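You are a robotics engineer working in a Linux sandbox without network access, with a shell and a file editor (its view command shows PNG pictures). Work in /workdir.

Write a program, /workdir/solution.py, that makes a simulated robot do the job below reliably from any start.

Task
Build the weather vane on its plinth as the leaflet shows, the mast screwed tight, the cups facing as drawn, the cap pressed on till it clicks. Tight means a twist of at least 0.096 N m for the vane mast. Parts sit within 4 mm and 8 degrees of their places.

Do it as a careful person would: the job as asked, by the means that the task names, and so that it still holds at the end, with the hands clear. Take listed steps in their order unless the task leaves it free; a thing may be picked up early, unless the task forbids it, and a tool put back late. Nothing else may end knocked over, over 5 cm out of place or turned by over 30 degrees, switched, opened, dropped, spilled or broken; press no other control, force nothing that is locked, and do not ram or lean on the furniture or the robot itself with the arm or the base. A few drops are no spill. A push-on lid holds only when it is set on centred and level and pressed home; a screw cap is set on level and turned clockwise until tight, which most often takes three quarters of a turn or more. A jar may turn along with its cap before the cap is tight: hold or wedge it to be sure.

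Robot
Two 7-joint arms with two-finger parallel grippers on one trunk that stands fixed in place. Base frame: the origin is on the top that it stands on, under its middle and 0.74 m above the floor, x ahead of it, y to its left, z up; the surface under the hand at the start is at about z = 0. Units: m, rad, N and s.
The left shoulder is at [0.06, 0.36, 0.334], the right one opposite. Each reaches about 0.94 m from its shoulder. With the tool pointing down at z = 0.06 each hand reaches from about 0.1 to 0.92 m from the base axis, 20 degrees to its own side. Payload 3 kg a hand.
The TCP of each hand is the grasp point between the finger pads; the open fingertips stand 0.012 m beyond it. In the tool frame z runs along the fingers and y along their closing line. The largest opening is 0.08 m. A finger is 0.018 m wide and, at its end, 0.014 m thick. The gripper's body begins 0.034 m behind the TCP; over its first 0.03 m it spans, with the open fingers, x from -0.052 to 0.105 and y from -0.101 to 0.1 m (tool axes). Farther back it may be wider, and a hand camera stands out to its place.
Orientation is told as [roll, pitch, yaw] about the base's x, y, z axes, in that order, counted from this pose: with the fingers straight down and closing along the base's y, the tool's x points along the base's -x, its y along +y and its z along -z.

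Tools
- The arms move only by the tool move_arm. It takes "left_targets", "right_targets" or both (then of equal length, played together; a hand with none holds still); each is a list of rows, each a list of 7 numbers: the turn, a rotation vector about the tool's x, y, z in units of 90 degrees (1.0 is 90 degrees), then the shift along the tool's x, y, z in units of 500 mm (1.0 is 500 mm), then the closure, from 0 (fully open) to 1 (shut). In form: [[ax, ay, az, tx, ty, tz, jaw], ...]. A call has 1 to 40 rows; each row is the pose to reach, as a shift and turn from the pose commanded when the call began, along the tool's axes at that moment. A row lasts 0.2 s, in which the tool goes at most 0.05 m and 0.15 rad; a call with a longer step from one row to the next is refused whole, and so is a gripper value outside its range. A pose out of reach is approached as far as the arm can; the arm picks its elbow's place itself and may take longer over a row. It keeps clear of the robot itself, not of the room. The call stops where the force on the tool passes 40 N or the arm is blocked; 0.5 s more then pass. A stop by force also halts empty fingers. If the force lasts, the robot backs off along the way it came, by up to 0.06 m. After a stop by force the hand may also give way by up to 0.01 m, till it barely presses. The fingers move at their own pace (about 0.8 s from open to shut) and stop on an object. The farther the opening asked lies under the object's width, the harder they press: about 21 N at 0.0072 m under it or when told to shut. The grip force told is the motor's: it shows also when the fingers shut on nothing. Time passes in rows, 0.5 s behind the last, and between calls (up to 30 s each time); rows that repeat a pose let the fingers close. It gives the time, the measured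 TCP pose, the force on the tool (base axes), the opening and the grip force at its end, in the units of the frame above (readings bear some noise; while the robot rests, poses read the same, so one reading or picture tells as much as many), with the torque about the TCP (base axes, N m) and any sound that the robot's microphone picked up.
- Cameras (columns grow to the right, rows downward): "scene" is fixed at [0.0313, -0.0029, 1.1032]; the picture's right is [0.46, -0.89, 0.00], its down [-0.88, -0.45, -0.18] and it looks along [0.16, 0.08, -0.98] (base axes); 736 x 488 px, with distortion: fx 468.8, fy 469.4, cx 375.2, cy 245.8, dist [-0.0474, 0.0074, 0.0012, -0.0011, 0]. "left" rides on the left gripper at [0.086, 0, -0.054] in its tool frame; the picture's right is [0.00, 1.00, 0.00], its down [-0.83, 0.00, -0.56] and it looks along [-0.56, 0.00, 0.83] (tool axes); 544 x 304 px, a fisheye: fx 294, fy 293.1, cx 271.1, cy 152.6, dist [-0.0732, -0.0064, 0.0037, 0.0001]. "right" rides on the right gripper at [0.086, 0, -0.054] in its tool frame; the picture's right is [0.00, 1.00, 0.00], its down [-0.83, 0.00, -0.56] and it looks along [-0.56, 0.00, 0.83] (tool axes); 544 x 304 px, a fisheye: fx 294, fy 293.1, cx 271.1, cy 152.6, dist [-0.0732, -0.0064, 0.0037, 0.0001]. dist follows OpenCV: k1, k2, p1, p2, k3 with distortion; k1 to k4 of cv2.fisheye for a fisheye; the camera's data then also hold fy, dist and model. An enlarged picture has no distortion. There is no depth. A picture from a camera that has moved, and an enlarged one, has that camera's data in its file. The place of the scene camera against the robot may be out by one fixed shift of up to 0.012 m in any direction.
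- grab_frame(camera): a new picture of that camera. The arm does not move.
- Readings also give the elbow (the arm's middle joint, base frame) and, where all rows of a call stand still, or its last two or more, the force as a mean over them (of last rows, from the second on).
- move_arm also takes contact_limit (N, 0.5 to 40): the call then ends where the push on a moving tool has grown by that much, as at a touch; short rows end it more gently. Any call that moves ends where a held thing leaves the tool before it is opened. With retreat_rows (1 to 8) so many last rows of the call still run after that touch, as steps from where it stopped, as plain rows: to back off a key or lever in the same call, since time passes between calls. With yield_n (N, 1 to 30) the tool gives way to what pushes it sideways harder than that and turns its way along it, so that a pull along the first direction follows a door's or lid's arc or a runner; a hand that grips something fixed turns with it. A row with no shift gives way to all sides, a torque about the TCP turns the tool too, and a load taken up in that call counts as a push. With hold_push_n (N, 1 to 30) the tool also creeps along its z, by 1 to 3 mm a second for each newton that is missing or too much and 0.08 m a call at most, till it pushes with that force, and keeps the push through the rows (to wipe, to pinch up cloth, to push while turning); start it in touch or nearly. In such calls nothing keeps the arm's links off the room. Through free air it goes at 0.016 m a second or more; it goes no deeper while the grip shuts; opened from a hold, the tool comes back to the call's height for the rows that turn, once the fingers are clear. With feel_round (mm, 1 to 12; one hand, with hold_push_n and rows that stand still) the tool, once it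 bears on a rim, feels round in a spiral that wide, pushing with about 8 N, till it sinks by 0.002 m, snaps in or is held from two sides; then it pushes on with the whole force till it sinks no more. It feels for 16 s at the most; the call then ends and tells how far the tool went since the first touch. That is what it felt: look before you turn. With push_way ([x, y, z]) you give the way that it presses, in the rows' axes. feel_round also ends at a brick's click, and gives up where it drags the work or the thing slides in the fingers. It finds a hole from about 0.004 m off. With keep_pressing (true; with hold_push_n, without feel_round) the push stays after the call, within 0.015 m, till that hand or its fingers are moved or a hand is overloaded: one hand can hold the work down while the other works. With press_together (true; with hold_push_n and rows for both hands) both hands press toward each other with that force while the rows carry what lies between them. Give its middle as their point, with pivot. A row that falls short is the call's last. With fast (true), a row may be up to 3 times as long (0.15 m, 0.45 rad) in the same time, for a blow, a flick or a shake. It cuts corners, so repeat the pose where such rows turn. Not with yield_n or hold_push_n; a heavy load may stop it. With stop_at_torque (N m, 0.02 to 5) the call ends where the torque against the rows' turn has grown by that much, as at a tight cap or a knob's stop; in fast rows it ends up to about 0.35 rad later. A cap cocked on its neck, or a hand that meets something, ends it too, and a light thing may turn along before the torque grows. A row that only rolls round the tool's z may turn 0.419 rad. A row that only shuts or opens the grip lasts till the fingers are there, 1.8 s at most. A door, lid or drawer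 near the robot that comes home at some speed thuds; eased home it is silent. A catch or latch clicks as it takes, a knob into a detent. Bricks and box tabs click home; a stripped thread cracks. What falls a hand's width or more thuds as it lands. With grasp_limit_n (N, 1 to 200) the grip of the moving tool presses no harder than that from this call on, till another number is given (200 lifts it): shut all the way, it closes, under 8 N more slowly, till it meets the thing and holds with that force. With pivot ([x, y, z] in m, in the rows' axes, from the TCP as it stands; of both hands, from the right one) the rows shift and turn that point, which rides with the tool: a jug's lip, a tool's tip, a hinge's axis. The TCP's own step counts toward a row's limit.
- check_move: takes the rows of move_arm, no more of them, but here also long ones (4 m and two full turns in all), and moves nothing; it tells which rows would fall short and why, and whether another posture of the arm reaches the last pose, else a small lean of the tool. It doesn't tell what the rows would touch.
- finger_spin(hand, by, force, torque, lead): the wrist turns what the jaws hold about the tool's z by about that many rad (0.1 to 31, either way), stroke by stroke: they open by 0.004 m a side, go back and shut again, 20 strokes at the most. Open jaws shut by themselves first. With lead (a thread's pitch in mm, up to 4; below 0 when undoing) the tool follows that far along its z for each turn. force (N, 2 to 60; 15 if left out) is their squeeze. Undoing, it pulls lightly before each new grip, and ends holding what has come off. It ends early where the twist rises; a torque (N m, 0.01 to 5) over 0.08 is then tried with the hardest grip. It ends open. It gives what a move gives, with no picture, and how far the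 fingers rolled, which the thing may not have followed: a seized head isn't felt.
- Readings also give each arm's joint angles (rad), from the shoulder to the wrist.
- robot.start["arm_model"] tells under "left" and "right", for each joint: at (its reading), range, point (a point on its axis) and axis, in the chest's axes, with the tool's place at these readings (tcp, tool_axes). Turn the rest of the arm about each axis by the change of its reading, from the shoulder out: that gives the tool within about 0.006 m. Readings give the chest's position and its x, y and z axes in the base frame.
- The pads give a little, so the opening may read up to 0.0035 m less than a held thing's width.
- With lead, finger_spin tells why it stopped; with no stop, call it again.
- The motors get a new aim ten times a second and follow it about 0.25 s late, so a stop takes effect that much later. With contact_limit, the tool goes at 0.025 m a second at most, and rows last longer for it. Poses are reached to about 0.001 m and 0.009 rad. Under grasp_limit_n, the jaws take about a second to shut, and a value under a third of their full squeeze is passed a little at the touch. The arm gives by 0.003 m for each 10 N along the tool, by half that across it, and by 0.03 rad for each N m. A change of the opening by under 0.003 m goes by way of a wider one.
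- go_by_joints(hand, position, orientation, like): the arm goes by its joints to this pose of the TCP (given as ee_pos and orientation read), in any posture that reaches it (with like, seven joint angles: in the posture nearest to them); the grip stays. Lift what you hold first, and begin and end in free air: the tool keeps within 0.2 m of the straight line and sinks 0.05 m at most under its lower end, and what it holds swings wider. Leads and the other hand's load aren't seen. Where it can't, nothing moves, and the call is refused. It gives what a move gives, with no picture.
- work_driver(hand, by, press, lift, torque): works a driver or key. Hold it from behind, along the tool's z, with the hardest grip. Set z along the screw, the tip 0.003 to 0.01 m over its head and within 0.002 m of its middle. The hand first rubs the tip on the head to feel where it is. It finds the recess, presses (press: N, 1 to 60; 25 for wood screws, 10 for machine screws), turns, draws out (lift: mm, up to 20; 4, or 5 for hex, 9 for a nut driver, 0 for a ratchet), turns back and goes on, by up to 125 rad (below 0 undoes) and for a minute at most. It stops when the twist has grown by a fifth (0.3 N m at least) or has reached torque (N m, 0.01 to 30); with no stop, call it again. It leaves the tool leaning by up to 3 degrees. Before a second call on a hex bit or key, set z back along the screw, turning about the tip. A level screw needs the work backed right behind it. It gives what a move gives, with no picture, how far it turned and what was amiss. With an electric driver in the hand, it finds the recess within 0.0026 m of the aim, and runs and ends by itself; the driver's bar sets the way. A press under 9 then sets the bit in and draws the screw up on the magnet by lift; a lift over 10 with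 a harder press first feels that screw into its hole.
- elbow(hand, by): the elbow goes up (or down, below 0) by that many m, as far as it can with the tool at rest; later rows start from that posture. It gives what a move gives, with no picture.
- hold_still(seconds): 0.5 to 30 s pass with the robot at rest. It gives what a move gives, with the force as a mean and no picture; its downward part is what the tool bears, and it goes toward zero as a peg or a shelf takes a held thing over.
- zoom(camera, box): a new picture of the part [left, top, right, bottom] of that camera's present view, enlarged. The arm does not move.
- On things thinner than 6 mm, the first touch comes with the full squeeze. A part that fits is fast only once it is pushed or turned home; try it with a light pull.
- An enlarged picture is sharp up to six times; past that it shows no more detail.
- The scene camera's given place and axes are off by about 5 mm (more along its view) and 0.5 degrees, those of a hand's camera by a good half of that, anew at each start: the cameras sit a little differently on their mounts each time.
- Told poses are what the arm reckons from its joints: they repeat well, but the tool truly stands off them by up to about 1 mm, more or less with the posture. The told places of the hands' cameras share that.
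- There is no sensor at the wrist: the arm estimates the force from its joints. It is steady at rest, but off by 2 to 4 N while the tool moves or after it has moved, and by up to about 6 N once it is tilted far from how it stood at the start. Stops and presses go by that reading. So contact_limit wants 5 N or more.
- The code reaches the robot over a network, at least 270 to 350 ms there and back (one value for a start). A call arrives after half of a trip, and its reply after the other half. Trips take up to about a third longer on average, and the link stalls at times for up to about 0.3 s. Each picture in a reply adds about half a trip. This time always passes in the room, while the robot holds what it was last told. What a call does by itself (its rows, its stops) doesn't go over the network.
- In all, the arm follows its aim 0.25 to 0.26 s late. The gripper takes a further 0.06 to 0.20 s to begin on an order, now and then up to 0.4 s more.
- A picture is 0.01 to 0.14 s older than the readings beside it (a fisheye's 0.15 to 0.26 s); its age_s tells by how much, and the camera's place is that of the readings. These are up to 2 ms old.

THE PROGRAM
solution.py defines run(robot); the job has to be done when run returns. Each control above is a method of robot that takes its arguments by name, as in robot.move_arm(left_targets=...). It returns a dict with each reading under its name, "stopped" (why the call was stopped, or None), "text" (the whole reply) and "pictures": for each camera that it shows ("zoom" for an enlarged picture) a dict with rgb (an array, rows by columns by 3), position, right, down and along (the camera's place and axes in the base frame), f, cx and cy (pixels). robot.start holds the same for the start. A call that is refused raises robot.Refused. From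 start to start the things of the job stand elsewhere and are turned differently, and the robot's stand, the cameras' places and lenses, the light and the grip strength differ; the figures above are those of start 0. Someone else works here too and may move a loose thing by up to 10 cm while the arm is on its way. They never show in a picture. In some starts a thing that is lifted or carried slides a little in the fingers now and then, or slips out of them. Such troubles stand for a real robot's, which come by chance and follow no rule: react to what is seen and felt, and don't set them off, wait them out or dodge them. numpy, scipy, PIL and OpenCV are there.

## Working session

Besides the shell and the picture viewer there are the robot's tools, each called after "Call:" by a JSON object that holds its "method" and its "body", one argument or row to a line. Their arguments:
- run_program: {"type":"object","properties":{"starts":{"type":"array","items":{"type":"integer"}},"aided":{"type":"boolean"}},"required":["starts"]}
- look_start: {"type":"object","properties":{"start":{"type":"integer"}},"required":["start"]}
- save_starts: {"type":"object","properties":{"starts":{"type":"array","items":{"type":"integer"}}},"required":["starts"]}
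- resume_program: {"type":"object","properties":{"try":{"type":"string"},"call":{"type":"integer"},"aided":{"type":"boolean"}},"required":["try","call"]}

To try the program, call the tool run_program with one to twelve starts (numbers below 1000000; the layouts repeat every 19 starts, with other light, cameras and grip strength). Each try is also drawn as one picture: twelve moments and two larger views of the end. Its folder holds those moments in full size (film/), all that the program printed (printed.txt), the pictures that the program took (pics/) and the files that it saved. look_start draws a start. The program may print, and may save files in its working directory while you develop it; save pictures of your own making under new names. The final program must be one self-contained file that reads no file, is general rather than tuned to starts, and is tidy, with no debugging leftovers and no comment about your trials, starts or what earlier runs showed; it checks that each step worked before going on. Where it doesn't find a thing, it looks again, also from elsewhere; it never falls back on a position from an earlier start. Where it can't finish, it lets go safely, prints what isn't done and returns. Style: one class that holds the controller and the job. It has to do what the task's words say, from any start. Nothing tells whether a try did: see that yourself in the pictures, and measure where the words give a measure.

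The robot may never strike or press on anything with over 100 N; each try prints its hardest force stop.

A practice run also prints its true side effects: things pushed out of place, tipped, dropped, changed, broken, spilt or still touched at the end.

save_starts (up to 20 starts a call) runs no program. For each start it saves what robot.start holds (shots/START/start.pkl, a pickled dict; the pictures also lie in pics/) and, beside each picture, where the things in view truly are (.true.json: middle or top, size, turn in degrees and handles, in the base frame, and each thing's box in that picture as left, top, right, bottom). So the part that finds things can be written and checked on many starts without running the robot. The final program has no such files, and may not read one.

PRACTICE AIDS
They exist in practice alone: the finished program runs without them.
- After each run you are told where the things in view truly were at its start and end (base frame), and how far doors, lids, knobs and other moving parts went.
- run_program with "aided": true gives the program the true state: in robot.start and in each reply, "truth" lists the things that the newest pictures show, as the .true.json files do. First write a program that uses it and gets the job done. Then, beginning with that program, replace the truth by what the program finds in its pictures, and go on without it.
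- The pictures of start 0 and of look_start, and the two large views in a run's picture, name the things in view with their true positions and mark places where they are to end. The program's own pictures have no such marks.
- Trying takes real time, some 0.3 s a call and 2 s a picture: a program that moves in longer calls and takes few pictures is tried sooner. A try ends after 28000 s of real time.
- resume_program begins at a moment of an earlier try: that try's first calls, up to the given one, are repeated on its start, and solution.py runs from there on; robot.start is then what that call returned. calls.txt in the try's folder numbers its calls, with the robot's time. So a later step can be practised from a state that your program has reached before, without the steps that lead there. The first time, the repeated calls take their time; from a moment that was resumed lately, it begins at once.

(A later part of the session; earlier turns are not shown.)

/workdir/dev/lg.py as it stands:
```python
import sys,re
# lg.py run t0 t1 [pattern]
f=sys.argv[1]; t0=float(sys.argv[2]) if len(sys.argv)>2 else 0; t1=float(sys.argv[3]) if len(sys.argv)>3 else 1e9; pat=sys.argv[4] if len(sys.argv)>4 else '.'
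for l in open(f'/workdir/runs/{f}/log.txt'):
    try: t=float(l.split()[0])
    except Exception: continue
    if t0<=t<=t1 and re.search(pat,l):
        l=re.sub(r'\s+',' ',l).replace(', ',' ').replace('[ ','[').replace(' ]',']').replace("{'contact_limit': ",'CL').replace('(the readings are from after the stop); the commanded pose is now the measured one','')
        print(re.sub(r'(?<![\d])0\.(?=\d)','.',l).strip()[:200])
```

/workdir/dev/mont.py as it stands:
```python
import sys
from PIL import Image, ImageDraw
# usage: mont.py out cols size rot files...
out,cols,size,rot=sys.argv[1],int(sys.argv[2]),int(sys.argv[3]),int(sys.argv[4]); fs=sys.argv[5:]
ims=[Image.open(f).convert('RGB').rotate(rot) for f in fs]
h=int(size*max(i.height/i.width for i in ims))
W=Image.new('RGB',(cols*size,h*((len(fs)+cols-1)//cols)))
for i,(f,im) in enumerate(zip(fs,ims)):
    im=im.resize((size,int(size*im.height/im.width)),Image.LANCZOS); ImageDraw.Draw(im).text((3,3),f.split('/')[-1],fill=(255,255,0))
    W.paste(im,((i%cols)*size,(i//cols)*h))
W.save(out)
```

Call:
{"method": "run_program", "body": {
  "starts": [25,30,31,33,34,35,36,37],
  "aided": true
}}

```text
start 25: the program ran to its end; ended at 2086 s after 1004 calls; force stops 0; side effects: none; picture: runs/017_start25/film.png
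truly, at the start (base frame, m): north tile middle [0.245, 0.265, 0.044], turned 0.0 degrees; east tile middle [0.245, 0.165, 0.044], turned 0.0 degrees; south tile middle [0.245, 0.315, 0.044], turned 0.0 degrees; west tile middle [0.245, 0.215, 0.044], turned 0.0 degrees; bearing bead middle [0.47, 0.07, 0.026], turned -90.0 degrees; arrow shaft middle [0.455, 0.255, 0.029], turned -90.0 degrees; arrow head middle [0.36, 0.173, 0.041], turned -90.0 degrees; tail fin middle [0.36, 0.315, 0.044], turned -90.0 degrees; spacer tube middle [0.47, 0.005, 0.04], turned -90.0 degrees; rotor cross middle [0.405, -0.295, 0.03], turned -45.0 degrees; wind cup middle [0.248, -0.328, 0.047], turned -149.0 degrees; wind cup middle [0.408, -0.122, 0.047], turned 49.0 degrees; wind cup middle [0.204, -0.197, 0.047], turned -68.0 degrees; wind cup middle [0.241, -0.487, 0.024], turned -178.0 degrees; vane mast middle [0.47, -0.14, 0.115], turned -90.0 degrees; spindle cap middle [0.47, -0.065, 0.028], turned -90.0 degrees
truly, at the end (base frame, m): north tile middle [0.358, -0.005, 0.056], turned -90.0 degrees; east tile middle [0.305, -0.058, 0.056], turned 0.0 degrees; south tile middle [0.252, -0.004, 0.056], turned -90.0 degrees; west tile middle [0.306, 0.048, 0.056], turned -1.0 degrees; bearing bead middle [0.305, -0.005, 0.135], turned -120.0 degrees; arrow shaft middle [0.305, -0.005, 0.152], turned 89.0 degrees; arrow head middle [0.304, -0.096, 0.17], turned -90.0 degrees; tail fin middle [0.306, 0.085, 0.172], turned -91.0 degrees; spacer tube middle [0.305, -0.005, 0.183], turned -61.0 degrees; rotor cross middle [0.305, -0.005, 0.215], turned 0.0 degrees; wind cup middle [0.305, -0.071, 0.233], turned -90.0 degrees; wind cup middle [0.307, 0.061, 0.232], turned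 90.0 degrees; wind cup middle [0.372, -0.005, 0.229], turned 0.0 degrees; wind cup middle [0.241, -0.487, 0.024], turned -178.0 degrees; vane mast middle [0.305, -0.005, 0.14], turned -61.0 degrees; spindle cap middle [0.285, -0.249, 0.028], turned -113.0 degrees
Trying again, as a part is not to be seen.
Trying again, as a part is not to be seen.
Trying again, as a part is not to be seen.
Trying again, as a part is not to be seen.
Trying again, as a part is not to be seen.
Trying again, as a part is not to be seen.
Trying again, as a part is not to be seen.
Trying again, as a part is not to be seen.
Trying again, as a part is not to be seen.
Trying again, as a part is not to be seen.
Trying again, as a part is not to be seen.
Trying again, as a part is not to be seen.
Trying again, as a part is not to be seen.
Trying again, as a part is not to be seen.
Trying again, as a part is not to be seen.
Trying again, as a part is not to be seen.
Stopped, as a part is not to be seen.
Not done: cup, cap, fin, head.

start 30: the program ran to its end; ended at 1072 s after 581 calls; force stops 0; side effects: none; picture: runs/017_start30/film.png
truly, at the start (base frame, m): north tile middle [0.245, 0.265, 0.044], turned 0.0 degrees; east tile middle [0.245, 0.165, 0.044], turned 0.0 degrees; south tile middle [0.245, 0.315, 0.044], turned 0.0 degrees; west tile middle [0.245, 0.215, 0.044], turned 0.0 degrees; bearing bead middle [0.47, 0.07, 0.026], turned -90.0 degrees; arrow shaft middle [0.455, 0.255, 0.029], turned -90.0 degrees; arrow head middle [0.36, 0.173, 0.041], turned -90.0 degrees; tail fin middle [0.36, 0.315, 0.044], turned -90.0 degrees; spacer tube middle [0.47, 0.005, 0.04], turned -90.0 degrees; rotor cross middle [0.405, -0.295, 0.03], turned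 -45.0 degrees; wind cup middle [0.245, -0.3, 0.048], turned -90.0 degrees; wind cup middle [0.416, 0.085, 0.047], turned 103.0 degrees; wind cup middle [0.307, -0.112, 0.047], turned -21.0 degrees; wind cup middle [0.245, -0.375, 0.048], turned -90.0 degrees; vane mast middle [0.47, -0.14, 0.115], turned -90.0 degrees; spindle cap middle [0.47, -0.065, 0.028], turned -90.0 degrees
truly, at the end (base frame, m): north tile middle [0.358, -0.006, 0.056], turned -90.0 degrees; east tile middle [0.305, -0.058, 0.056], turned -1.0 degrees; south tile middle [0.252, -0.005, 0.056], turned -91.0 degrees; west tile middle [0.306, 0.048, 0.056], turned 0.0 degrees; bearing bead middle [0.305, -0.005, 0.135], turned -151.0 degrees; arrow shaft middle [0.305, -0.005, 0.152], turned 90.0 degrees; arrow head middle [0.305, -0.096, 0.169], turned -90.0 degrees; tail fin middle [0.305, 0.085, 0.172], turned -90.0 degrees; spacer tube middle [0.305, -0.005, 0.183], turned 0.0 degrees; rotor cross middle [0.305, -0.005, 0.215], turned -1.0 degrees; wind cup middle [0.304, -0.071, 0.232], turned -91.0 degrees; wind cup middle [0.307, 0.061, 0.232], turned 87.0 degrees; wind cup middle [0.239, -0.003, 0.232], turned 179.0 degrees; wind cup middle [0.371, -0.006, 0.232], turned -1.0 degrees; vane mast middle [0.305, -0.005, 0.14], turned -60.0 degrees; spindle cap middle [0.305, -0.005, 0.237], turned -32.0 degrees
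Trying again, as the fin is not to be seen at its seat.
Trying again, as the cross slipped out of the fingers.
The weather vane is built.

start 31: the program ran to its end; ended at 2390 s after 1033 calls; force stops 0; side effects: none; picture: runs/017_start31/film.png
truly, at the start (base frame, m): north tile middle [0.245, 0.265, 0.044], turned 0.0 degrees; east tile middle [0.245, 0.165, 0.044], turned 0.0 degrees; south tile middle [0.245, 0.315, 0.044], turned 0.0 degrees; west tile middle [0.245, 0.215, 0.044], turned 0.0 degrees; bearing bead middle [0.47, 0.07, 0.026], turned -90.0 degrees; arrow shaft middle [0.455, 0.255, 0.029], turned -90.0 degrees; arrow head middle [0.36, 0.173, 0.041], turned -90.0 degrees; tail fin middle [0.36, 0.315, 0.044], turned -90.0 degrees; spacer tube middle [0.47, 0.005, 0.04], turned -90.0 degrees; rotor cross middle [0.405, -0.295, 0.03], turned -45.0 degrees; wind cup middle [0.216, -0.339, 0.047], turned -137.0 degrees; wind cup middle [0.426, -0.059, 0.047], turned 81.0 degrees; wind cup middle [0.282, -0.121, 0.047], turned -59.0 degrees; wind cup middle [0.409, -0.153, 0.047], turned 4.0 degrees; vane mast middle [0.47, -0.14, 0.115], turned -90.0 degrees; spindle cap middle [0.47, -0.065, 0.028], turned -90.0 degrees
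truly, at the end (base frame, m): north tile middle [0.358, -0.006, 0.056], turned -91.0 degrees; east tile middle [0.305, -0.058, 0.056], turned -1.0 degrees; south tile middle [0.252, -0.005, 0.056], turned -90.0 degrees; west tile middle [0.306, 0.048, 0.056], turned -1.0 degrees; bearing bead middle [0.305, -0.005, 0.135], turned -146.0 degrees; arrow shaft middle [0.305, -0.005, 0.152], turned 90.0 degrees; arrow head middle [0.305, -0.097, 0.169], turned -90.0 degrees; tail fin middle [0.305, 0.084, 0.172], turned -91.0 degrees; spacer tube middle [0.305, -0.005, 0.183], turned -1.0 degrees; rotor cross middle [0.305, -0.005, 0.215], turned -1.0 degrees; wind cup middle [0.305, -0.071, 0.233], turned -90.0 degrees; wind cup middle [0.445, -0.399, 0.035], turned 152.0 degrees; wind cup middle [0.307, 0.061, 0.231], turned 90.0 degrees; wind cup middle [0.372, -0.006, 0.23], turned 0.0 degrees; vane mast middle [0.305, -0.005, 0.14], turned -61.0 degrees; spindle cap middle [0.474, -0.195, 0.028], turned -66.0 degrees
Trying again, as the cup slipped out of the fingers.
Trying again, as the cup did not stay where it was put.
Trying again, as the cup is not where it was.
Trying again, as a part is not to be seen.
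Trying again, as a part is not to be seen.
Trying again, as a part is not to be seen.
Trying again, as a part is not to be seen.
Trying again, as a part is not to be seen.
Trying again, as the cup is not where it was.
Trying again, as the cup is not where it was.
Trying again, as a part is not to be seen.
Trying again, as a part is not to be seen.
Trying again, as a part is not to be seen.
Trying again, as a part is not to be seen.
Trying again, as a part is not to be seen.
Trying again, as a part is not to be seen.
Stopped, as a part is not to be seen.
Not done: cup, cap, fin, head.

start 33: the program ran to its end; ended at 1127 s after 579 calls; force stops 0; side effects: none; picture: runs/017_start33/film.png
truly, at the start (base frame, m): north tile middle [0.245, 0.265, 0.044], turned 0.0 degrees; east tile middle [0.245, 0.165, 0.044], turned 0.0 degrees; south tile middle [0.245, 0.315, 0.044], turned 0.0 degrees; west tile middle [0.245, 0.215, 0.044], turned 0.0 degrees; bearing bead middle [0.47, 0.07, 0.026], turned -90.0 degrees; arrow shaft middle [0.455, 0.255, 0.029], turned -90.0 degrees; arrow head middle [0.36, 0.173, 0.041], turned -90.0 degrees; tail fin middle [0.36, 0.315, 0.044], turned -90.0 degrees; spacer tube middle [0.47, 0.005, 0.04], turned -90.0 degrees; rotor cross middle [0.405, -0.295, 0.03], turned -45.0 degrees; wind cup middle [0.355, -0.141, 0.047], turned 92.0 degrees; wind cup middle [0.191, -0.044, 0.047], turned -72.0 degrees; wind cup middle [0.245, -0.225, 0.048], turned -90.0 degrees; wind cup middle [0.245, -0.375, 0.048], turned -90.0 degrees; vane mast middle [0.47, -0.14, 0.115], turned -90.0 degrees; spindle cap middle [0.47, -0.065, 0.028], turned -90.0 degrees
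truly, at the end (base frame, m): north tile middle [0.358, -0.005, 0.056], turned -90.0 degrees; east tile middle [0.305, -0.058, 0.056], turned 0.0 degrees; south tile middle [0.252, -0.005, 0.056], turned -90.0 degrees; west tile middle [0.306, 0.048, 0.056], turned 0.0 degrees; bearing bead middle [0.305, -0.005, 0.135], turned -147.0 degrees; arrow shaft middle [0.305, -0.005, 0.152], turned 89.0 degrees; arrow head middle [0.304, -0.097, 0.169], turned -91.0 degrees; tail fin middle [0.306, 0.085, 0.172], turned -91.0 degrees; spacer tube middle [0.305, -0.005, 0.183], turned -31.0 degrees; rotor cross middle [0.305, -0.005, 0.215], turned -1.0 degrees; wind cup middle [0.304, -0.071, 0.232], turned -91.0 degrees; wind cup middle [0.239, -0.003, 0.232], turned 179.0 degrees; wind cup middle [0.307, 0.061, 0.232], turned 89.0 degrees; wind cup middle [0.371, -0.007, 0.232], turned 0.0 degrees; vane mast middle [0.305, -0.005, 0.14], turned -60.0 degrees; spindle cap middle [0.305, -0.005, 0.237], turned 118.0 degrees
Trying again, as the cross is not where it was.
The weather vane is built.

start 34: the program ran to its end; ended at 1061 s after 573 calls; force stops 0; side effects: none; picture: runs/017_start34/film.png
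truly, at the start (base frame, m): north tile middle [0.245, 0.265, 0.044], turned 0.0 degrees; east tile middle [0.245, 0.165, 0.044], turned 0.0 degrees; south tile middle [0.245, 0.315, 0.044], turned 0.0 degrees; west tile middle [0.245, 0.215, 0.044], turned 0.0 degrees; bearing bead middle [0.47, 0.07, 0.026], turned -90.0 degrees; arrow shaft middle [0.455, 0.255, 0.029], turned -90.0 degrees; arrow head middle [0.36, 0.173, 0.041], turned -90.0 degrees; tail fin middle [0.36, 0.315, 0.044], turned -90.0 degrees; spacer tube middle [0.47, 0.005, 0.04], turned -90.0 degrees; rotor cross middle [0.405, -0.295, 0.03], turned -45.0 degrees; wind cup middle [0.317, -0.155, 0.047], turned -179.0 degrees; wind cup middle [0.383, -0.126, 0.047], turned 55.0 degrees; wind cup middle [0.204, -0.244, 0.047], turned -25.0 degrees; wind cup middle [0.196, -0.311, 0.047], turned 167.0 degrees; vane mast middle [0.47, -0.14, 0.115], turned -90.0 degrees; spindle cap middle [0.47, -0.065, 0.028], turned -90.0 degrees
truly, at the end (base frame, m): north tile middle [0.358, -0.006, 0.056], turned -90.0 degrees; east tile middle [0.305, -0.058, 0.056], turned 0.0 degrees; south tile middle [0.252, -0.005, 0.056], turned -91.0 degrees; west tile middle [0.306, 0.048, 0.056], turned -1.0 degrees; bearing bead middle [0.305, -0.005, 0.135], turned -125.0 degrees; arrow shaft middle [0.305, -0.005, 0.152], turned 89.0 degrees; arrow head middle [0.304, -0.097, 0.169], turned -91.0 degrees; tail fin middle [0.306, 0.084, 0.172], turned -91.0 degrees; spacer tube middle [0.305, -0.005, 0.183], turned 1.0 degrees; rotor cross middle [0.305, -0.005, 0.215], turned -1.0 degrees; wind cup middle [0.303, -0.071, 0.232], turned -91.0 degrees; wind cup middle [0.239, -0.004, 0.232], turned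 179.0 degrees; wind cup middle [0.306, 0.061, 0.232], turned 89.0 degrees; wind cup middle [0.371, -0.007, 0.232], turned -1.0 degrees; vane mast middle [0.305, -0.005, 0.14], turned -61.0 degrees; spindle cap middle [0.305, -0.005, 0.237], turned 152.0 degrees
Trying again, as the fin slipped out of the fingers.
The weather vane is built.

start 35: the program ran to its end; ended at 1238 s after 646 calls; force stops 0; side effects: none; picture: runs/017_start35/film.png
truly, at the start (base frame, m): north tile middle [0.245, 0.365, 0.044], turned 0.0 degrees; east tile middle [0.245, 0.265, 0.044], turned 0.0 degrees; south tile middle [0.245, 0.415, 0.044], turned 0.0 degrees; west tile middle [0.245, 0.315, 0.044], turned 0.0 degrees; bearing bead middle [0.47, 0.17, 0.026], turned -90.0 degrees; arrow shaft middle [0.455, 0.355, 0.029], turned -90.0 degrees; arrow head middle [0.36, 0.273, 0.041], turned -90.0 degrees; tail fin middle [0.36, 0.415, 0.044], turned -90.0 degrees; spacer tube middle [0.47, 0.105, 0.04], turned -90.0 degrees; rotor cross middle [0.405, -0.195, 0.03], turned -45.0 degrees; wind cup middle [0.242, -0.168, 0.047], turned -6.0 degrees; wind cup middle [0.206, -0.064, 0.047], turned 64.0 degrees; wind cup middle [0.194, -0.268, 0.047], turned 176.0 degrees; wind cup middle [0.272, -0.006, 0.047], turned -19.0 degrees; vane mast middle [0.47, -0.04, 0.115], turned -90.0 degrees; spindle cap middle [0.47, 0.035, 0.028], turned -90.0 degrees
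truly, at the end (base frame, m): north tile middle [0.358, 0.096, 0.056], turned -90.0 degrees; east tile middle [0.306, 0.042, 0.056], turned 0.0 degrees; south tile middle [0.253, 0.095, 0.056], turned -90.0 degrees; west tile middle [0.305, 0.148, 0.056], turned 0.0 degrees; bearing bead middle [0.306, 0.095, 0.135], turned -150.0 degrees; arrow shaft middle [0.305, 0.095, 0.152], turned 90.0 degrees; arrow head middle [0.305, 0.003, 0.169], turned -90.0 degrees; tail fin middle [0.306, 0.185, 0.172], turned -90.0 degrees; spacer tube middle [0.305, 0.095, 0.183], turned -149.0 degrees; rotor cross middle [0.306, 0.095, 0.215], turned 1.0 degrees; wind cup middle [0.306, 0.029, 0.232], turned -89.0 degrees; wind cup middle [0.305, 0.161, 0.232], turned 90.0 degrees; wind cup middle [0.24, 0.095, 0.232], turned -179.0 degrees; wind cup middle [0.372, 0.095, 0.232], turned 1.0 degrees; vane mast middle [0.305, 0.095, 0.14], turned -120.0 degrees; spindle cap middle [0.305, 0.095, 0.237], turned -121.0 degrees
Trying again, as a pose is out of reach.
Trying again, as the fingers missed the fin.
Trying again, as the fin has slid in the fingers.
The weather vane is built.

start 36: the program ran to its end; ended at 1088 s after 584 calls; force stops 0; side effects: none; picture: runs/017_start36/film.png
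truly, at the start (base frame, m): north tile middle [0.245, 0.265, 0.044], turned 0.0 degrees; east tile middle [0.245, 0.165, 0.044], turned 0.0 degrees; south tile middle [0.245, 0.315, 0.044], turned 0.0 degrees; west tile middle [0.245, 0.215, 0.044], turned 0.0 degrees; bearing bead middle [0.47, 0.07, 0.026], turned -90.0 degrees; arrow shaft middle [0.455, 0.255, 0.029], turned -90.0 degrees; arrow head middle [0.36, 0.173, 0.041], turned -90.0 degrees; tail fin middle [0.36, 0.315, 0.044], turned -90.0 degrees; spacer tube middle [0.47, 0.005, 0.04], turned -90.0 degrees; rotor cross middle [0.405, -0.295, 0.03], turned -45.0 degrees; wind cup middle [0.42, -0.106, 0.047], turned 20.0 degrees; wind cup middle [0.244, -0.193, 0.047], turned -179.0 degrees; wind cup middle [0.303, -0.147, 0.047], turned 75.0 degrees; wind cup middle [0.249, -0.273, 0.047], turned 136.0 degrees; vane mast middle [0.47, -0.14, 0.115], turned -90.0 degrees; spindle cap middle [0.47, -0.065, 0.028], turned -90.0 degrees
truly, at the end (base frame, m): north tile middle [0.358, -0.005, 0.056], turned -90.0 degrees; east tile middle [0.305, -0.058, 0.056], turned 0.0 degrees; south tile middle [0.252, -0.004, 0.056], turned -90.0 degrees; west tile middle [0.305, 0.048, 0.056], turned 0.0 degrees; bearing bead middle [0.305, -0.004, 0.135], turned -149.0 degrees; arrow shaft middle [0.305, -0.004, 0.152], turned 90.0 degrees; arrow head middle [0.305, -0.096, 0.169], turned -90.0 degrees; tail fin middle [0.304, 0.085, 0.172], turned -90.0 degrees; spacer tube middle [0.305, -0.004, 0.183], turned -30.0 degrees; rotor cross middle [0.305, -0.004, 0.215], turned 0.0 degrees; wind cup middle [0.304, -0.07, 0.232], turned -91.0 degrees; wind cup middle [0.239, -0.004, 0.232], turned 180.0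 degrees; wind cup middle [0.305, 0.062, 0.232], turned 90.0 degrees; wind cup middle [0.371, -0.005, 0.232], turned -1.0 degrees; vane mast middle [0.305, -0.004, 0.14], turned -60.0 degrees; spindle cap middle [0.305, -0.004, 0.237], turned -89.0 degrees
Trying again, as the cup is not where it was.
The weather vane is built.

start 37: the program ran to its end; ended at 1054 s after 557 calls; force stops 0; side effects: none; picture: runs/017_start37/film.png
truly, at the start (base frame, m): north tile middle [0.245, 0.265, 0.044], turned 0.0 degrees; east tile middle [0.245, 0.165, 0.044], turned 0.0 degrees; south tile middle [0.245, 0.315, 0.044], turned 0.0 degrees; west tile middle [0.245, 0.215, 0.044], turned 0.0 degrees; bearing bead middle [0.47, 0.07, 0.026], turned -90.0 degrees; arrow shaft middle [0.455, 0.255, 0.029], turned -90.0 degrees; arrow head middle [0.36, 0.173, 0.041], turned -90.0 degrees; tail fin middle [0.36, 0.315, 0.044], turned -90.0 degrees; spacer tube middle [0.47, 0.005, 0.04], turned -90.0 degrees; rotor cross middle [0.405, -0.295, 0.03], turned -45.0 degrees; wind cup middle [0.241, -0.264, 0.047], turned -173.0 degrees; wind cup middle [0.209, -0.119, 0.047], turned -38.0 degrees; wind cup middle [0.404, -0.139, 0.047], turned -139.0 degrees; wind cup middle [0.258, -0.321, 0.047], turned -71.0 degrees; vane mast middle [0.47, -0.14, 0.115], turned -90.0 degrees; spindle cap middle [0.47, -0.065, 0.028], turned -90.0 degrees
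truly, at the end (base frame, m): north tile middle [0.358, -0.005, 0.056], turned -90.0 degrees; east tile middle [0.305, -0.058, 0.056], turned -1.0 degrees; south tile middle [0.252, -0.004, 0.056], turned -90.0 degrees; west tile middle [0.306, 0.048, 0.056], turned 0.0 degrees; bearing bead middle [0.306, -0.005, 0.135], turned -127.0 degrees; arrow shaft middle [0.305, -0.005, 0.152], turned 89.0 degrees; arrow head middle [0.304, -0.097, 0.169], turned -91.0 degrees; tail fin middle [0.307, 0.085, 0.172], turned -91.0 degrees; spacer tube middle [0.305, -0.005, 0.183], turned -60.0 degrees; rotor cross middle [0.305, -0.005, 0.215], turned -1.0 degrees; wind cup middle [0.304, -0.071, 0.232], turned -91.0 degrees; wind cup middle [0.306, 0.061, 0.232], turned 89.0 degrees; wind cup middle [0.239, -0.004, 0.232], turned 180.0 degrees; wind cup middle [0.371, -0.006, 0.232], turned -1.0 degrees; vane mast middle [0.305, -0.005, 0.14], turned -61.0 degrees; spindle cap middle [0.305, -0.005, 0.237], turned -81.0 degrees
Trying again, as there is no place for the cap.
Trying again, as there is no place for the cap.
Trying again, as there is no place for the cap.
Trying again, as the cap has slid in the fingers.
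The weather vane is built.
```

```bash
cd /workdir && for s in 25 30 31 33 34 35 36 37; do echo "--- $s"; grep -E "TROUBLE|CRASH|REFUSED" runs/017_start$s/log.txt | cut -c1-160 | head -8; done; grep -E "survey|   S .*cup|MISSING" runs/017_start25/log.txt | head -12 | cut -c1-160
```

```text
--- 25
 947.1  !! TROUBLE a part is not to be seen
 953.7  REFUSED go_by_joints it found no way there; nothing moved
1005.6  !! TROUBLE a part is not to be seen
1072.0  !! TROUBLE a part is not to be seen
1134.8  !! TROUBLE a part is not to be seen
1200.0  !! TROUBLE a part is not to be seen
1269.0  !! TROUBLE a part is not to be seen
1338.3  !! TROUBLE a part is not to be seen
--- 30
 607.6  !! TROUBLE the fin is not to be seen at its seat
 636.6  REFUSED go_by_joints it found no way there; nothing moved
 780.4  !! TROUBLE the cross slipped out of the fingers
--- 31
1040.7  !! TROUBLE the cup slipped out of the fingers
1141.1  REFUSED go_by_joints it found no way there; nothing moved
1141.1  REFUSED go_by_joints it found no way there; nothing moved
1157.6  !! TROUBLE the cup did not stay where it was put
1239.7  !! TROUBLE the cup is not where it was
1303.3  !! TROUBLE a part is not to be seen
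1378.2  !! TROUBLE a part is not to be seen
1450.0  !! TROUBLE a part is not to be seen
--- 33
 736.3  !! TROUBLE the cross is not where it was
--- 34
 561.8  !! TROUBLE the fin slipped out of the fingers
--- 35
 389.1  !! TROUBLE a pose is out of reach
 660.9  !! TROUBLE the fingers missed the fin
 714.9  !! TROUBLE the fin has slid in the fingers
--- 36
 864.2  !! TROUBLE the cup is not where it was
--- 37
 880.7  !! TROUBLE there is no place for the cap
 880.7  !! TROUBLE there is no place for the cap
 880.7  !! TROUBLE there is no place for the cap
 976.5  !! TROUBLE the cap has slid in the fingers
  78.5 #001 survey 24 free 1181
  78.5     S white cup [ 204.3 -196.9   48.1] y-157.0 t0.2 | err [0.3 0.1 1.1] true y-158 t0
  78.5     S white cup [ 409.7 -121.9   47.4] y-40.3 t0.2 | err [1.7 0.1 0.4] true y-41 t0
  78.5     S MISSING white cup
  78.5     S red cup [ 248.8 -328.    46.9] y120.5 t0.0 | err [ 0.8  0.  -0.1] true y-239 t0
1005.6 #112 survey 24 free 1504
1005.6     S MISSING white cup
1072.0 #113 survey 24 free 1504
1072.0     S MISSING white cup
1134.8 #114 survey 24 free 1489
1134.8     S MISSING white cup
1200.0 #115 survey 24 free 1496
```

View /workdir/runs/017_start25/film.png

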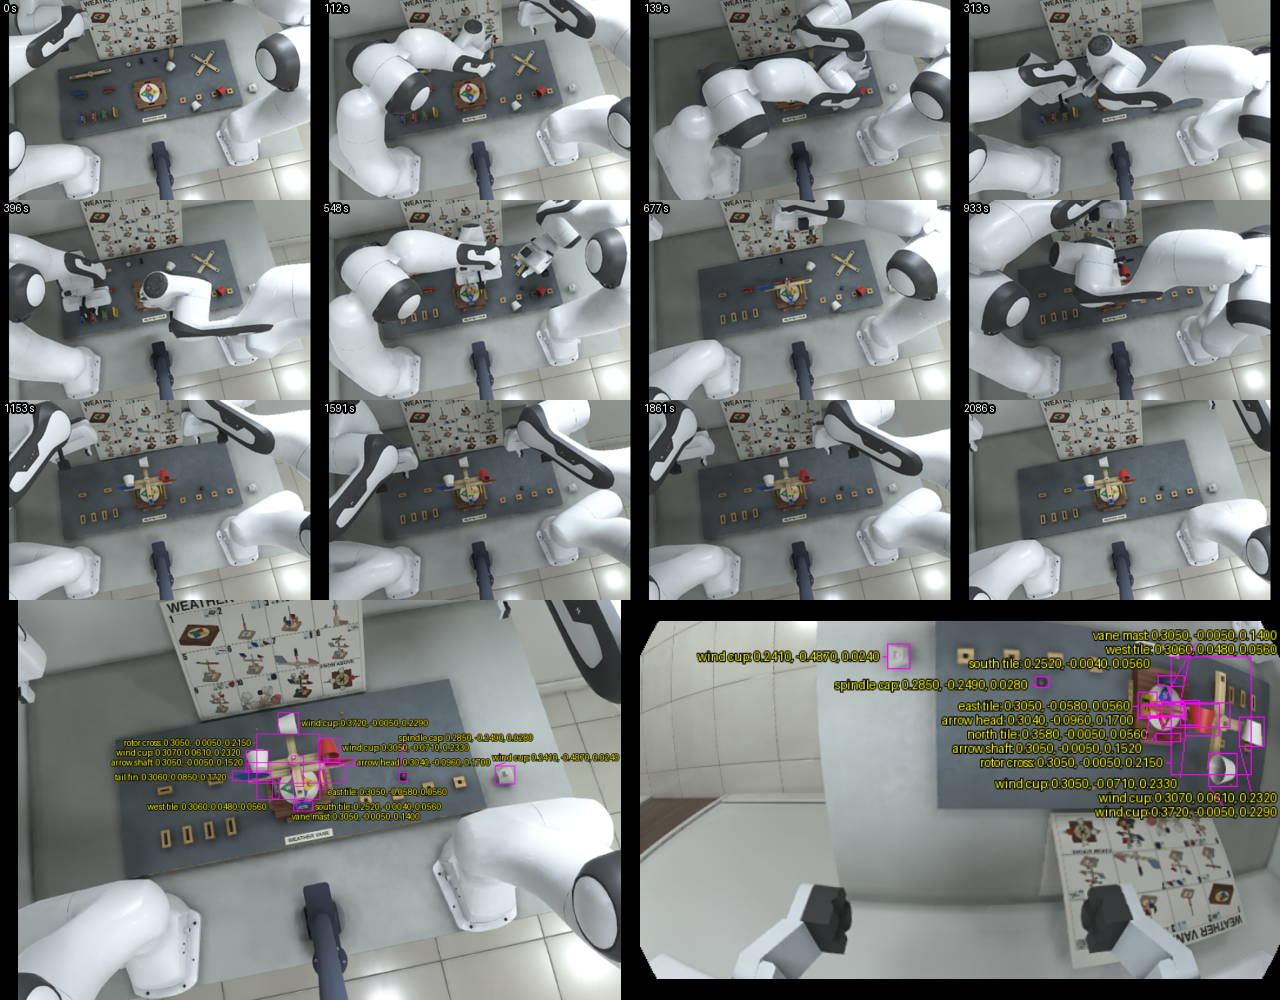

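```bash
cd /workdir && ls runs/017_start25/pics | head -30 | tr '\n' ' '; cat dev/tmp/sc.py; cat dev/tmp/det.py; ls shots | tr '\n' ' '
```

```text
000_left.json 000_left.png 000_right.json 000_right.png 000_scene.json 000_scene.png 003_zoom.json 003_zoom.png 004_zoom.json 004_zoom.png 005_zoom.json 005_zoom.png 007_zoom.json 007_zoom.png 008_zoom.json 008_zoom.png 009_zoom.json 009_zoom.png 010_zoom.json 010_zoom.png 011_zoom.json 011_zoom.png 012_zoom.json 012_zoom.png 013_zoom.json 013_zoom.png 017_zoom.json 017_zoom.png 018_zoom.json 018_zoom.png """replays the scatter pictures through survey()"""
import sys,glob
src=''.join(open(f'/workdir/dev/{p}.py').read() for p in('p1_geom','p2_kit','p3_fit','p4_arm','p5_find','p6_job','harness'))
exec(compile(src,'all','exec'))
def truth_of(d):
    out=[]
    for st in d['sets']:
        for t in st['truth']:
            if t['name'] in NAMES and not any(t['name']==u['name'] and norm(np.subtract(t['centre'],u['centre']))<0.004 for u in out): out.append(t)
    return out
class B(VaneBuilder):
    def __init__(s,run):
        s.d=d=pickle.load(open(f'/workdir/runs/{run}/scatter.pkl','rb')); s.k=0
        s.hands=[Record(T=T,opening=o,load=None) for T,o in d['sets'][0]['hands']]
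        s.plinth=make_thing('plinth','brown'); s.steps=leaflet(s.plinth); s.parts=[p for x in s.steps for p in x]; s.plinth.T=d['plinth']
        s.board=Record(model=BOARD,T=d['board'],built=True); s.stand=np.zeros((0,4)); s.random=np.random.default_rng(0)
        for p,(n,c,T) in zip(s.parts,d['parts']): p.T=T
        s.all=[]; s.suspect=None
    def overview(s,first):
        st=s.d['sets'][s.k]; s.k+=1
        for h,(T,o) in zip(s.hands,st['hands']): h.T=T
        vs=[make_view(cv2.imdecode(j,1),T,f,*c) for T,f,c,j in st['views']]; s.all+=vs; return vs
    def find_part(s,views,part,*a,**k):
        TRIED.clear(); c=time.process_time(); ok=super().find_part(views,part,*a,**k)
        part.info=(s.k,max((t.score for t in TRIED),default=0),time.process_time()-c+getattr(part,'info',(0,0,0))[2]); part.tried=list(TRIED); return ok
if __name__=='__main__':
  for n in sys.argv[1:]:
    b=B(f'016_start{n}'); tr=truth_of(b.d); old=[p.T for p in b.parts]; c=time.process_time(); b.survey(); print('== start',n,'sets',b.k,'cpu %.0f'%(time.process_time()-c))
    for p,o in zip(b.parts,old):
        if p.T is None: print('  MISSING',p.colour,p.name,'%d %.2f %.0fs'%p.info,[(t['centre'],t['tilt']) for t in tr if NAMES[t['name']][0]==p.name and (p.name!='tile' or NAMES[t['name']][1]==p.colour)]); continue
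        pts=apply(p.T,p.model.corners); mid=apply(p.T,p.model.middle)
        cs=[t for t in tr if NAMES[t['name']][0]==p.name]; t=min(cs,key=lambda t:norm(t['centre']-mid))
        tl=tilt_of(p.T); et=min(abs(tilt_of(p.T@S)-t['tilt']) for S in p.model.same); e=(mid-t['centre'])/MM; ez=(np.array([pts[:,2].min(),pts[:,2].max()])-t['foot_top_z'])/MM
        bad=norm(e)>5 or et>7
        if bad or p.info[0]>1: print('  BAD' if bad else '  ok ',p.colour,p.name,'%d %.2f %.0fs'%p.info,t['centre'],e.round(),'tilt %.0f/%d'%(tl,t['tilt']),ez.round())
    ims=[overlay(v,b.known()[1:]) for v in b.all[:6]]
    Image.fromarray(np.vstack([np.hstack([ims[k] for k in ks]) for ks in((2,0),(5,3))])).save(f'/tmp/sc{n}.jpg',quality=90)
exec(open('/workdir/dev/tmp/ovdata.py').read()); exec(open('/workdir/dev/p5_find.py').read())
import time

B_=model([box((-130,210),(-400,410),(-19,0))],spacing=50)
for s in map(int,sys.argv[1:]):
    vv,hands,th,pl=ov(s); views=vv[0]+vv[1]; t0=time.time()
    board=Record(model=BOARD,T=pose((0.3,0,0.019)))
    for v in views: classify(v,board)
    g=lambda p: 0.019
    best=find(views,pl,hands,g); print(s,'plinth',round(best.score,2),((best.T-pl.T)[:3,3]/MM).round(1),np.degrees(heading(best.T[:3,0])).round(1),round(time.time()-t0,1))
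    board.T=pose(best.T[:3,3]-Z*0.0245); known=hands+[best]
    for v in views:
        classify(v,board)
        for h in hands+[Record(model=LABEL,T=board.T)]: blot(v,h)
    def g(p): return best_pl.T[2,3] if lies_over(best_pl,p) else 0.019
    best_pl=best; best.model=pl.model
    for t in sorted(th,key=lambda t:(t.name=='mast' )*0.07-t.model.radius+(t.colour=='black')):
        t0=time.time(); TRIED.clear(); b=find(views,t,known,g); tried=TRIED
        if not b.score: print('  none',t.name); continue
        mid=apply(b.T,t.model.middle); u=min([x for x in th if x.name==t.name and x.colour==t.colour],key=lambda x:norm(apply(x.T,x.model.middle)-mid))
        e=min(norm(rotvec((b.T@S)[:3,:3]@u.T[:3,:3].T)) for S in t.model.same)
        far=[x.score for x in tried if norm(apply(x.T,t.model.middle)-mid)>0.03]; near=[x.score for x in tried if norm(apply(x.T,t.model.middle)-mid)<=0.03 and min(norm(rotvec((b.T@S)[:3,:3]@x.T[:3,:3].T)) for S in t.model.same)>0.3]
        bad=norm(mid-apply(u.T,u.model.middle))>0.0035 or (e>0.07 and u.tilt<5) or b.score<max(0.5,max(far,default=0)+0.15*(t.colour!='white' or t.name=='bead'),max(near,default=0)+0.05)
        if bad: print(f'  {t.name:6s}{t.colour:7s} {b.score:.2f} m{b.match:.2f}',((mid-apply(u.T,u.model.middle))/MM).round(),f'{np.degrees(e):.0f}deg tilt {np.degrees(angle(b.T[:3,2],Z)):.0f}/{u.tilt} far {max(far,default=0):.2f} near {max(near,default=0):.2f} t{time.time()-t0:.1f}')
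        b.model=t.model; known.append(b)
        for v in views: blot(v,b)
    sheet([overlay(v,known[2:]+[Record(model=LABEL,T=board.T),board]) for v in (views[0],views[1],views[4],views[5])],2,f'/tmp/det{s}.png',500)
0 1 10 11 12 13 14 15 16 17 18 2 3 4 5 6 7 8 9 
```

View /workdir/runs/017_start25/v001.jpg

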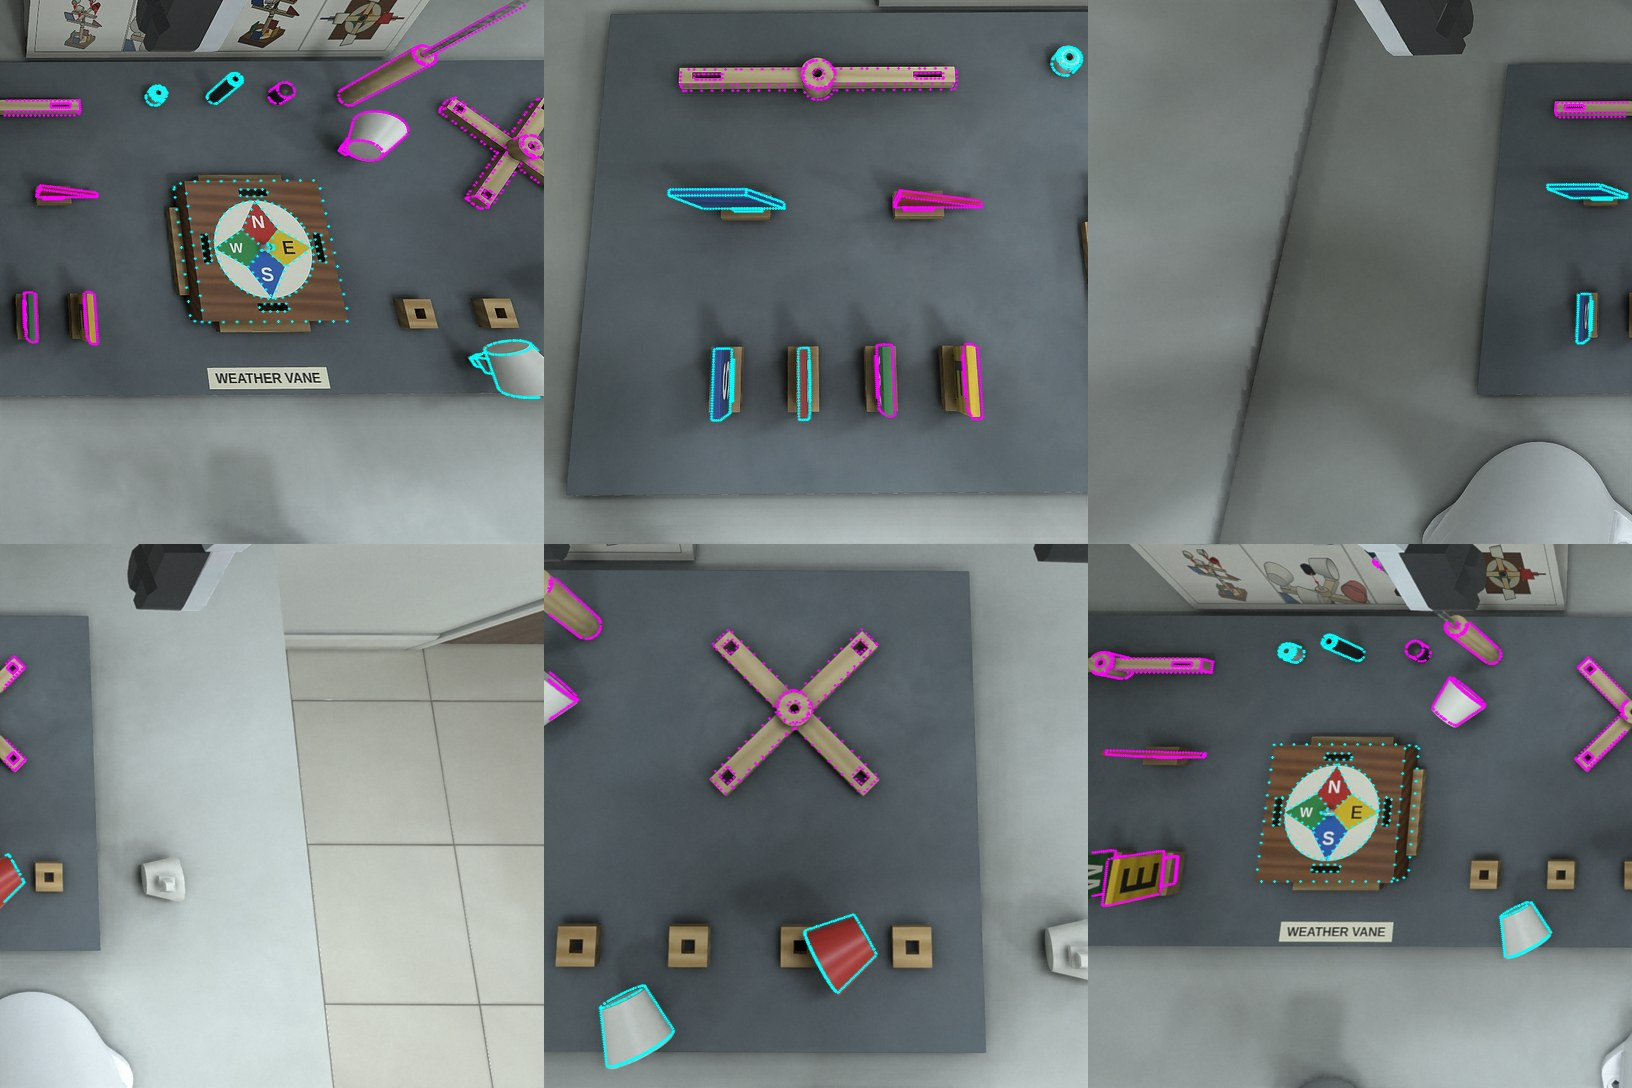

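```bash
cd /workdir && python3 dev/lg.py 017_start31 1020 1330 'option|M |TROUBLE|  S |survey|REFUSED|advance' | cut -c1-200; grep -E "survey|  S |M cup" runs/017_start31/log.txt | tail -n 24 | cut -c1-160
```

```text
1031.3 #113 M cup rest m.87 [286.2 -284.8 48.6] y-32.7 t.0 d1.4/0 | err [1.2 .2 1.6] true y-33 t0
1038.4 == advance cup call 469 load ['cup' None]
1038.4 #114 M cup held m.38WWW [286.5 -284.3 98.4] y-32.7 t.0 d.0/0
1038.4 option white cup left to cross w30 tilt15 cost.3 drop0 at [239. -8. 245.]
1040.7 !! TROUBLE the cup slipped out of the fingers
1040.7 == advance cup call 471 load [None None] unsure
1049.5 M shaft turn m.82 [304.2 -5.4 153.4] y-90.2 t1.6 | err [-.8 -.4 1.4] true y90 t0
1049.5 M cross turn m.90 [304.5 -5.5 216.3] y-1.3 t3.0 | err [-.5 -.5 1.3] true y-1 t3
1060.7 #115 survey 12 free 1410
1060.7 S brown plinth [305.6 -4.8 37.1] y-.5 t.2
1060.7 S white cup [336.2 -317. 37.] y-68.1 t89.9 | err [.2 -1. 2.] true y-29 t90
1060.7 S red cup [283.2 -364.4 48.5] y114.5 t.1 | err [-.8 -.4 1.5] true y-246 t0
1060.7 S black cap [474.2 -195. 27.] y81.3 t2.0 | err [.2 0. -1.] true y-66 t0
1060.7 == advance cup call 488 load [None None]
1060.7 option red cup right to None w33 tilt40 cost1.0 drop0 at [293. -360. 68.]
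1082.6 #116 M cup rest m.76W [284.2 -364.6 48.7] y114.3 t1.8 d1.0/2 | err [.2 -.6 1.7] true y-246 t0
1089.2 == advance cup call 494 load [None 'cup']
1089.2 #117 M cup held m.78 [284.1 -364.4 98.6] y114.0 t1.5 d.2/0 | err [.1 -.4 2.6] true y-246 t0
1089.2 option red cup right to cross w32 tilt40 cost.5 drop0 at [303. -61. 255.]
1101.0 #118 M cup held m.82 [302.3 -71.8 269.6] y178.7 t1.1 d.5/1 off [1.5 1.4 33.8] | err [.3 .2 1.6] true y-181 t2
1101.0 M cross sway m.91 [305.1 -4.6 216.2] y-1.5 t2.6 d1.0/0 | err [.1 .4 1.2] true y-1 t3
1104.4 #119 M cup held m.84 [303.1 -70.7 250.7] y178.8 t.4 d.1/1 off [.3 -.2 15.3] | err [.1 .3 1.7] true y-181 t0
1104.4 M cross sway m.92 [305. -5. 215.7] y-1.4 t2.9 d.7/0 | err [-0. 0. .7] true y-1 t3
1107.9 #120 M cup held m.82 [303. -70.7 240.6] y178.3 t.3 d.1/0 off [-.3 .4 5.4] | err [0. .3 1.6] true y-182 t0
1107.9 M cross sway m.92 [305.2 -4.4 216.2] y-1.8 t1.7 d.8/1 | err [.2 .6 .2] true y-1 t3
1111.4 #121 M cup held m.86 [303. -70.7 233.1] y178.3 t.7 d.1/1 off [-.3 -.3 .8] | err [0. .3 2.1] true y-182 t0
1111.4 M cross sway m.89 [305.4 -4.9 216.4] y-1.7 t2.5 d.5/3 | err [.4 .1 1.4] true y-1 t1
1116.9 #122 M cup seat m.88 [304.8 -70.7 234.8] y179.5 t1.9 d.3/1 off [-.1 -.3 .4] | err [-.2 .3 1.8] true y-180 t2
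1116.9 M cross sway m.97 [305. -4.9 215.7] y-.6 t2.0 d.9/3 | err [-0. .1 .7] true y-1 t2
1116.9 == advance cup call 515 load [None None]
1116.9 option white cup right to None w36 tilt45 cost.4 drop0 at [344. -321. 45.]
1134.7 #123 M cup rest m.90 [337.2 -317.2 36.9] y137.1 t90.1 d1.0/1 | err [1.2 -1.2 1.9] true y-29 t90
1141.1 == advance cup call 523 load [None 'cup']
1141.1 #124 M cup held m.79 [335.6 -317.3 87.1] y126.4 t90.2 d1.0/0 | err [.6 -1.3 1.1] true y-29 t90
1141.1 option white cup right to board w36 tilt45 cost1.0 drop0 at [461. -372. 57.]
1141.1 REFUSED go_by_joints it found no way there; nothing moved
1141.1 REFUSED go_by_joints it found no way there; nothing moved
1148.6 #125 M cup held m.85 [464.6 -364. 92.4] y60.9 t.3 d.4/0 | err [-.4 -1. 1.4] true y61 t0
1157.6 #126 M cup rest m.20 [464.7 -364.6 47.7] y61.2 t.0 d.0/0
1157.6 !! TROUBLE the cup did not stay where it was put
1157.6 == advance cup call 534 load [None None] unsure
1166.7 M shaft turn m.73 [305. -5. 153.7] y-89.8 t.4 | err [-0. -0. 1.7] true y90 t0
1166.7 M cross turn m.74 [304.7 -5.2 216.4] y-.7 t1.9 | err [-.3 -.2 1.4] true y-1 t2
1210.6 #127 survey 24 free 1488
1210.6 S brown plinth [305.6 -4.8 37.1] y-.5 t.2
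1210.6 S white cup [434.2 -395.5 46.8] y27.7 t.0 | err [-10.8 3.5 11.8] true y62 t90
1210.6 S black cap [475.5 -194.8 27.] y81.3 t2.0 | err [1.5 .2 -1.] true y-66 t0
1210.6 == advance cup call 567 load [None None]
1210.6 option white cup right to None w36 tilt15 cost.6 drop0 at [429. -398. 56.]
1239.7 #128 M cup rest m.27 [434.2 -395.5 46.8] y27.7 t.0 d.0/0 | err [-10.8 3.5 11.8] true y62 t90
1239.7 !! TROUBLE the cup is not where it was
1239.7 == advance cup call 570 load [None None] unsure
1248.0 M shaft turn m.69 [304.7 -5.1 153.7] y-89.9 t.3 | err [-.3 -.1 1.7] true y90 t0
1248.0 M cross turn m.85 [304.5 -5.4 216.7] y-.7 t1.8 | err [-.5 -.4 1.7] true y-1 t2
1303.3 #129 survey 24 free 1501
1303.3 S brown plinth [305.6 -4.8 37.1] y-.5 t.2
1303.3 S MISSING white cup
1303.3 S black cap [475.6 -194.4 26.9] y81.2 t2.0 | err [1.6 .6 -1.1] true y-66 t0
1303.3 == advance cup call 604 load [None None]
1303.3 !! TROUBLE a part is not to be seen
1303.3 == advance cup call 604 load [None None] unsure
1944.7 #139 survey 24 free 1494
1944.7     S brown plinth [305.6  -4.8  37.1] y-0.5 t0.2 
1944.7     S MISSING white cup
1944.7     S black cap [ 475.6 -194.8   25.9] y82.0 t1.8 | err [ 1.6  0.2 -2.1] true y-66 t0
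2018.1 #140 survey 24 free 1491
2018.1     S brown plinth [305.6  -4.8  37.1] y-0.5 t0.2 
2018.1     S MISSING white cup
2018.1     S black cap [ 475.6 -194.2   25.8] y82.1 t1.8 | err [ 1.6  0.8 -2.2] true y-66 t0
2090.8 #141 survey 24 free 1492
2090.8     S brown plinth [305.6  -4.8  37.1] y-0.5 t0.2 
2090.8     S MISSING white cup
2090.8     S black cap [ 475.7 -195.    25.7] y81.9 t1.8 | err [ 1.7 -0.  -2.3] true y-66 t0
2173.4 #142 survey 24 free 1498
2173.4     S brown plinth [305.6  -4.8  37.1] y-0.5 t0.2 
2173.4     S MISSING white cup
2173.4     S black cap [ 475.3 -194.1   25.6] y82.1 t1.7 | err [ 1.3  0.9 -2.4] true y-66 t0
2266.0 #143 survey 24 free 1495
2266.0     S brown plinth [305.6  -4.8  37.1] y-0.5 t0.2 
2266.0     S MISSING white cup
2266.0     S black cap [ 475.5 -194.3   25.5] y81.9 t1.7 | err [ 1.5  0.7 -2.5] true y-66 t0
2355.1 #144 survey 24 free 1497
2355.1     S brown plinth [305.6  -4.8  37.1] y-0.5 t0.2 
2355.1     S MISSING white cup
2355.1     S black cap [ 476.5 -193.7   25.4] y82.1 t1.7 | err [ 2.5  1.3 -2.6] true y-66 t0
```

```bash
cd /workdir && python3 dev/mont.py /tmp/m.png 3 450 0 runs/017_start31/v113.jpg runs/017_start31/v114.jpg runs/017_start31/v123.jpg runs/017_start31/v125.jpg runs/017_start31/v126.jpg runs/017_start31/v128.jpg; python3 dev/lg.py 017_start31 1030 1041 '.' | cut -c1-200;  python3 dev/lg.py 017_start31 1141 1158 '.' | cut -c1-200
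```

```text
1031.3 465 go_b l [.2931 -.2894 .1157] [-.002 -.259 2.576] F [1.3 .1 -1.7] op .0536 .0 dq .06
1031.3 #113 M cup rest m.87 [286.2 -284.8 48.6] y-32.7 t.0 d1.4/0 | err [1.2 .2 1.6] true y-33 t0
1034.4 467 move l [.2814 -.2821 .0577] [-.002 -.259 2.576] F [3.5 -.3 -2.0] op .0536 .2
1036.3 468 move l [.2814 -.2822 .0579] [-.002 -.258 2.569] F [3.4 -1.5 -2.8] op .0354 24.5
1038.4 469 move l [.2817 -.2817 .1077] [-.002 -.258 2.569] F [2.2 -2.6 -2.2] op .0301 .0
1038.4 == advance cup call 469 load ['cup' None]
1038.4 #114 M cup held m.38WWW [286.5 -284.3 98.4] y-32.7 t.0 d.0/0
1038.4 option white cup left to cross w30 tilt15 cost.3 drop0 at [239. -8. 245.]
1040.7 471 go_b l [.2816 -.2816 .1078] [-.002 -.258 2.569] F [2.2 .0 -1.8] op .0 20.1 dq 1.91 stopped (left hand): the held thing left the tool; the commanded pose is now the measured one
1040.7 !! TROUBLE the cup slipped out of the fingers
1040.7 == advance cup call 471 load [None None] unsure
1141.1 523 move r [.3439 -.3218 .0952] [-.003 .789 -.515] F [.5 4.8 .7] op .0361 25.2
1141.1 == advance cup call 523 load [None 'cup']
1141.1 #124 M cup held m.79 [335.6 -317.3 87.1] y126.4 t90.2 d1.0/0 | err [.6 -1.3 1.1] true y-29 t90
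1141.1 option white cup right to board w36 tilt45 cost1.0 drop0 at [461. -372. 57.]
1141.1 REFUSED go_by_joints it found no way there; nothing moved
1141.1 REFUSED go_by_joints it found no way there; nothing moved
1144.7 527 go_b r [.3572 -.3051 .1194] [.628 .391 .122] F [.8 3.4 1.6] op .0361 25.4 dq .05
1148.6 528 go_b r [.4604 -.3715 .1017] [.019 -.786 1.047] F [.8 2.8 1.2] op .0361 25.0 dq .04
1148.6 #125 M cup held m.85 [464.6 -364. 92.4] y60.9 t.3 d.4/0 | err [-.4 -1. 1.4] true y61 t0
1150.6 530 move r [.4599 -.3728 .0686] [.019 -.786 1.047] F [-.1 2.6 2.6] op .0361 25.1
1154.5 531 move r [.4605 -.3716 .0571] [.019 -.786 1.047] F [1.7 1.9 3.6] op .0359 25.2 CL8} stopped in row 14 (right hand): the force on the tool changed by as much as was asked; the commanded pose n
1155.8 532 move r [.4605 -.3718 .057] [.019 -.786 1.056] F [2.0 2.8 3.5] op .0478 .0
1157.6 533 move r [.4399 -.4094 .0992] [.019 -.786 1.056] F [1.7 4.6 1.6] op .0478 .1
1157.6 #126 M cup rest m.20 [464.7 -364.6 47.7] y61.2 t.0 d.0/0
1157.6 !! TROUBLE the cup did not stay where it was put
1157.6 == advance cup call 534 load [None None] unsure
```

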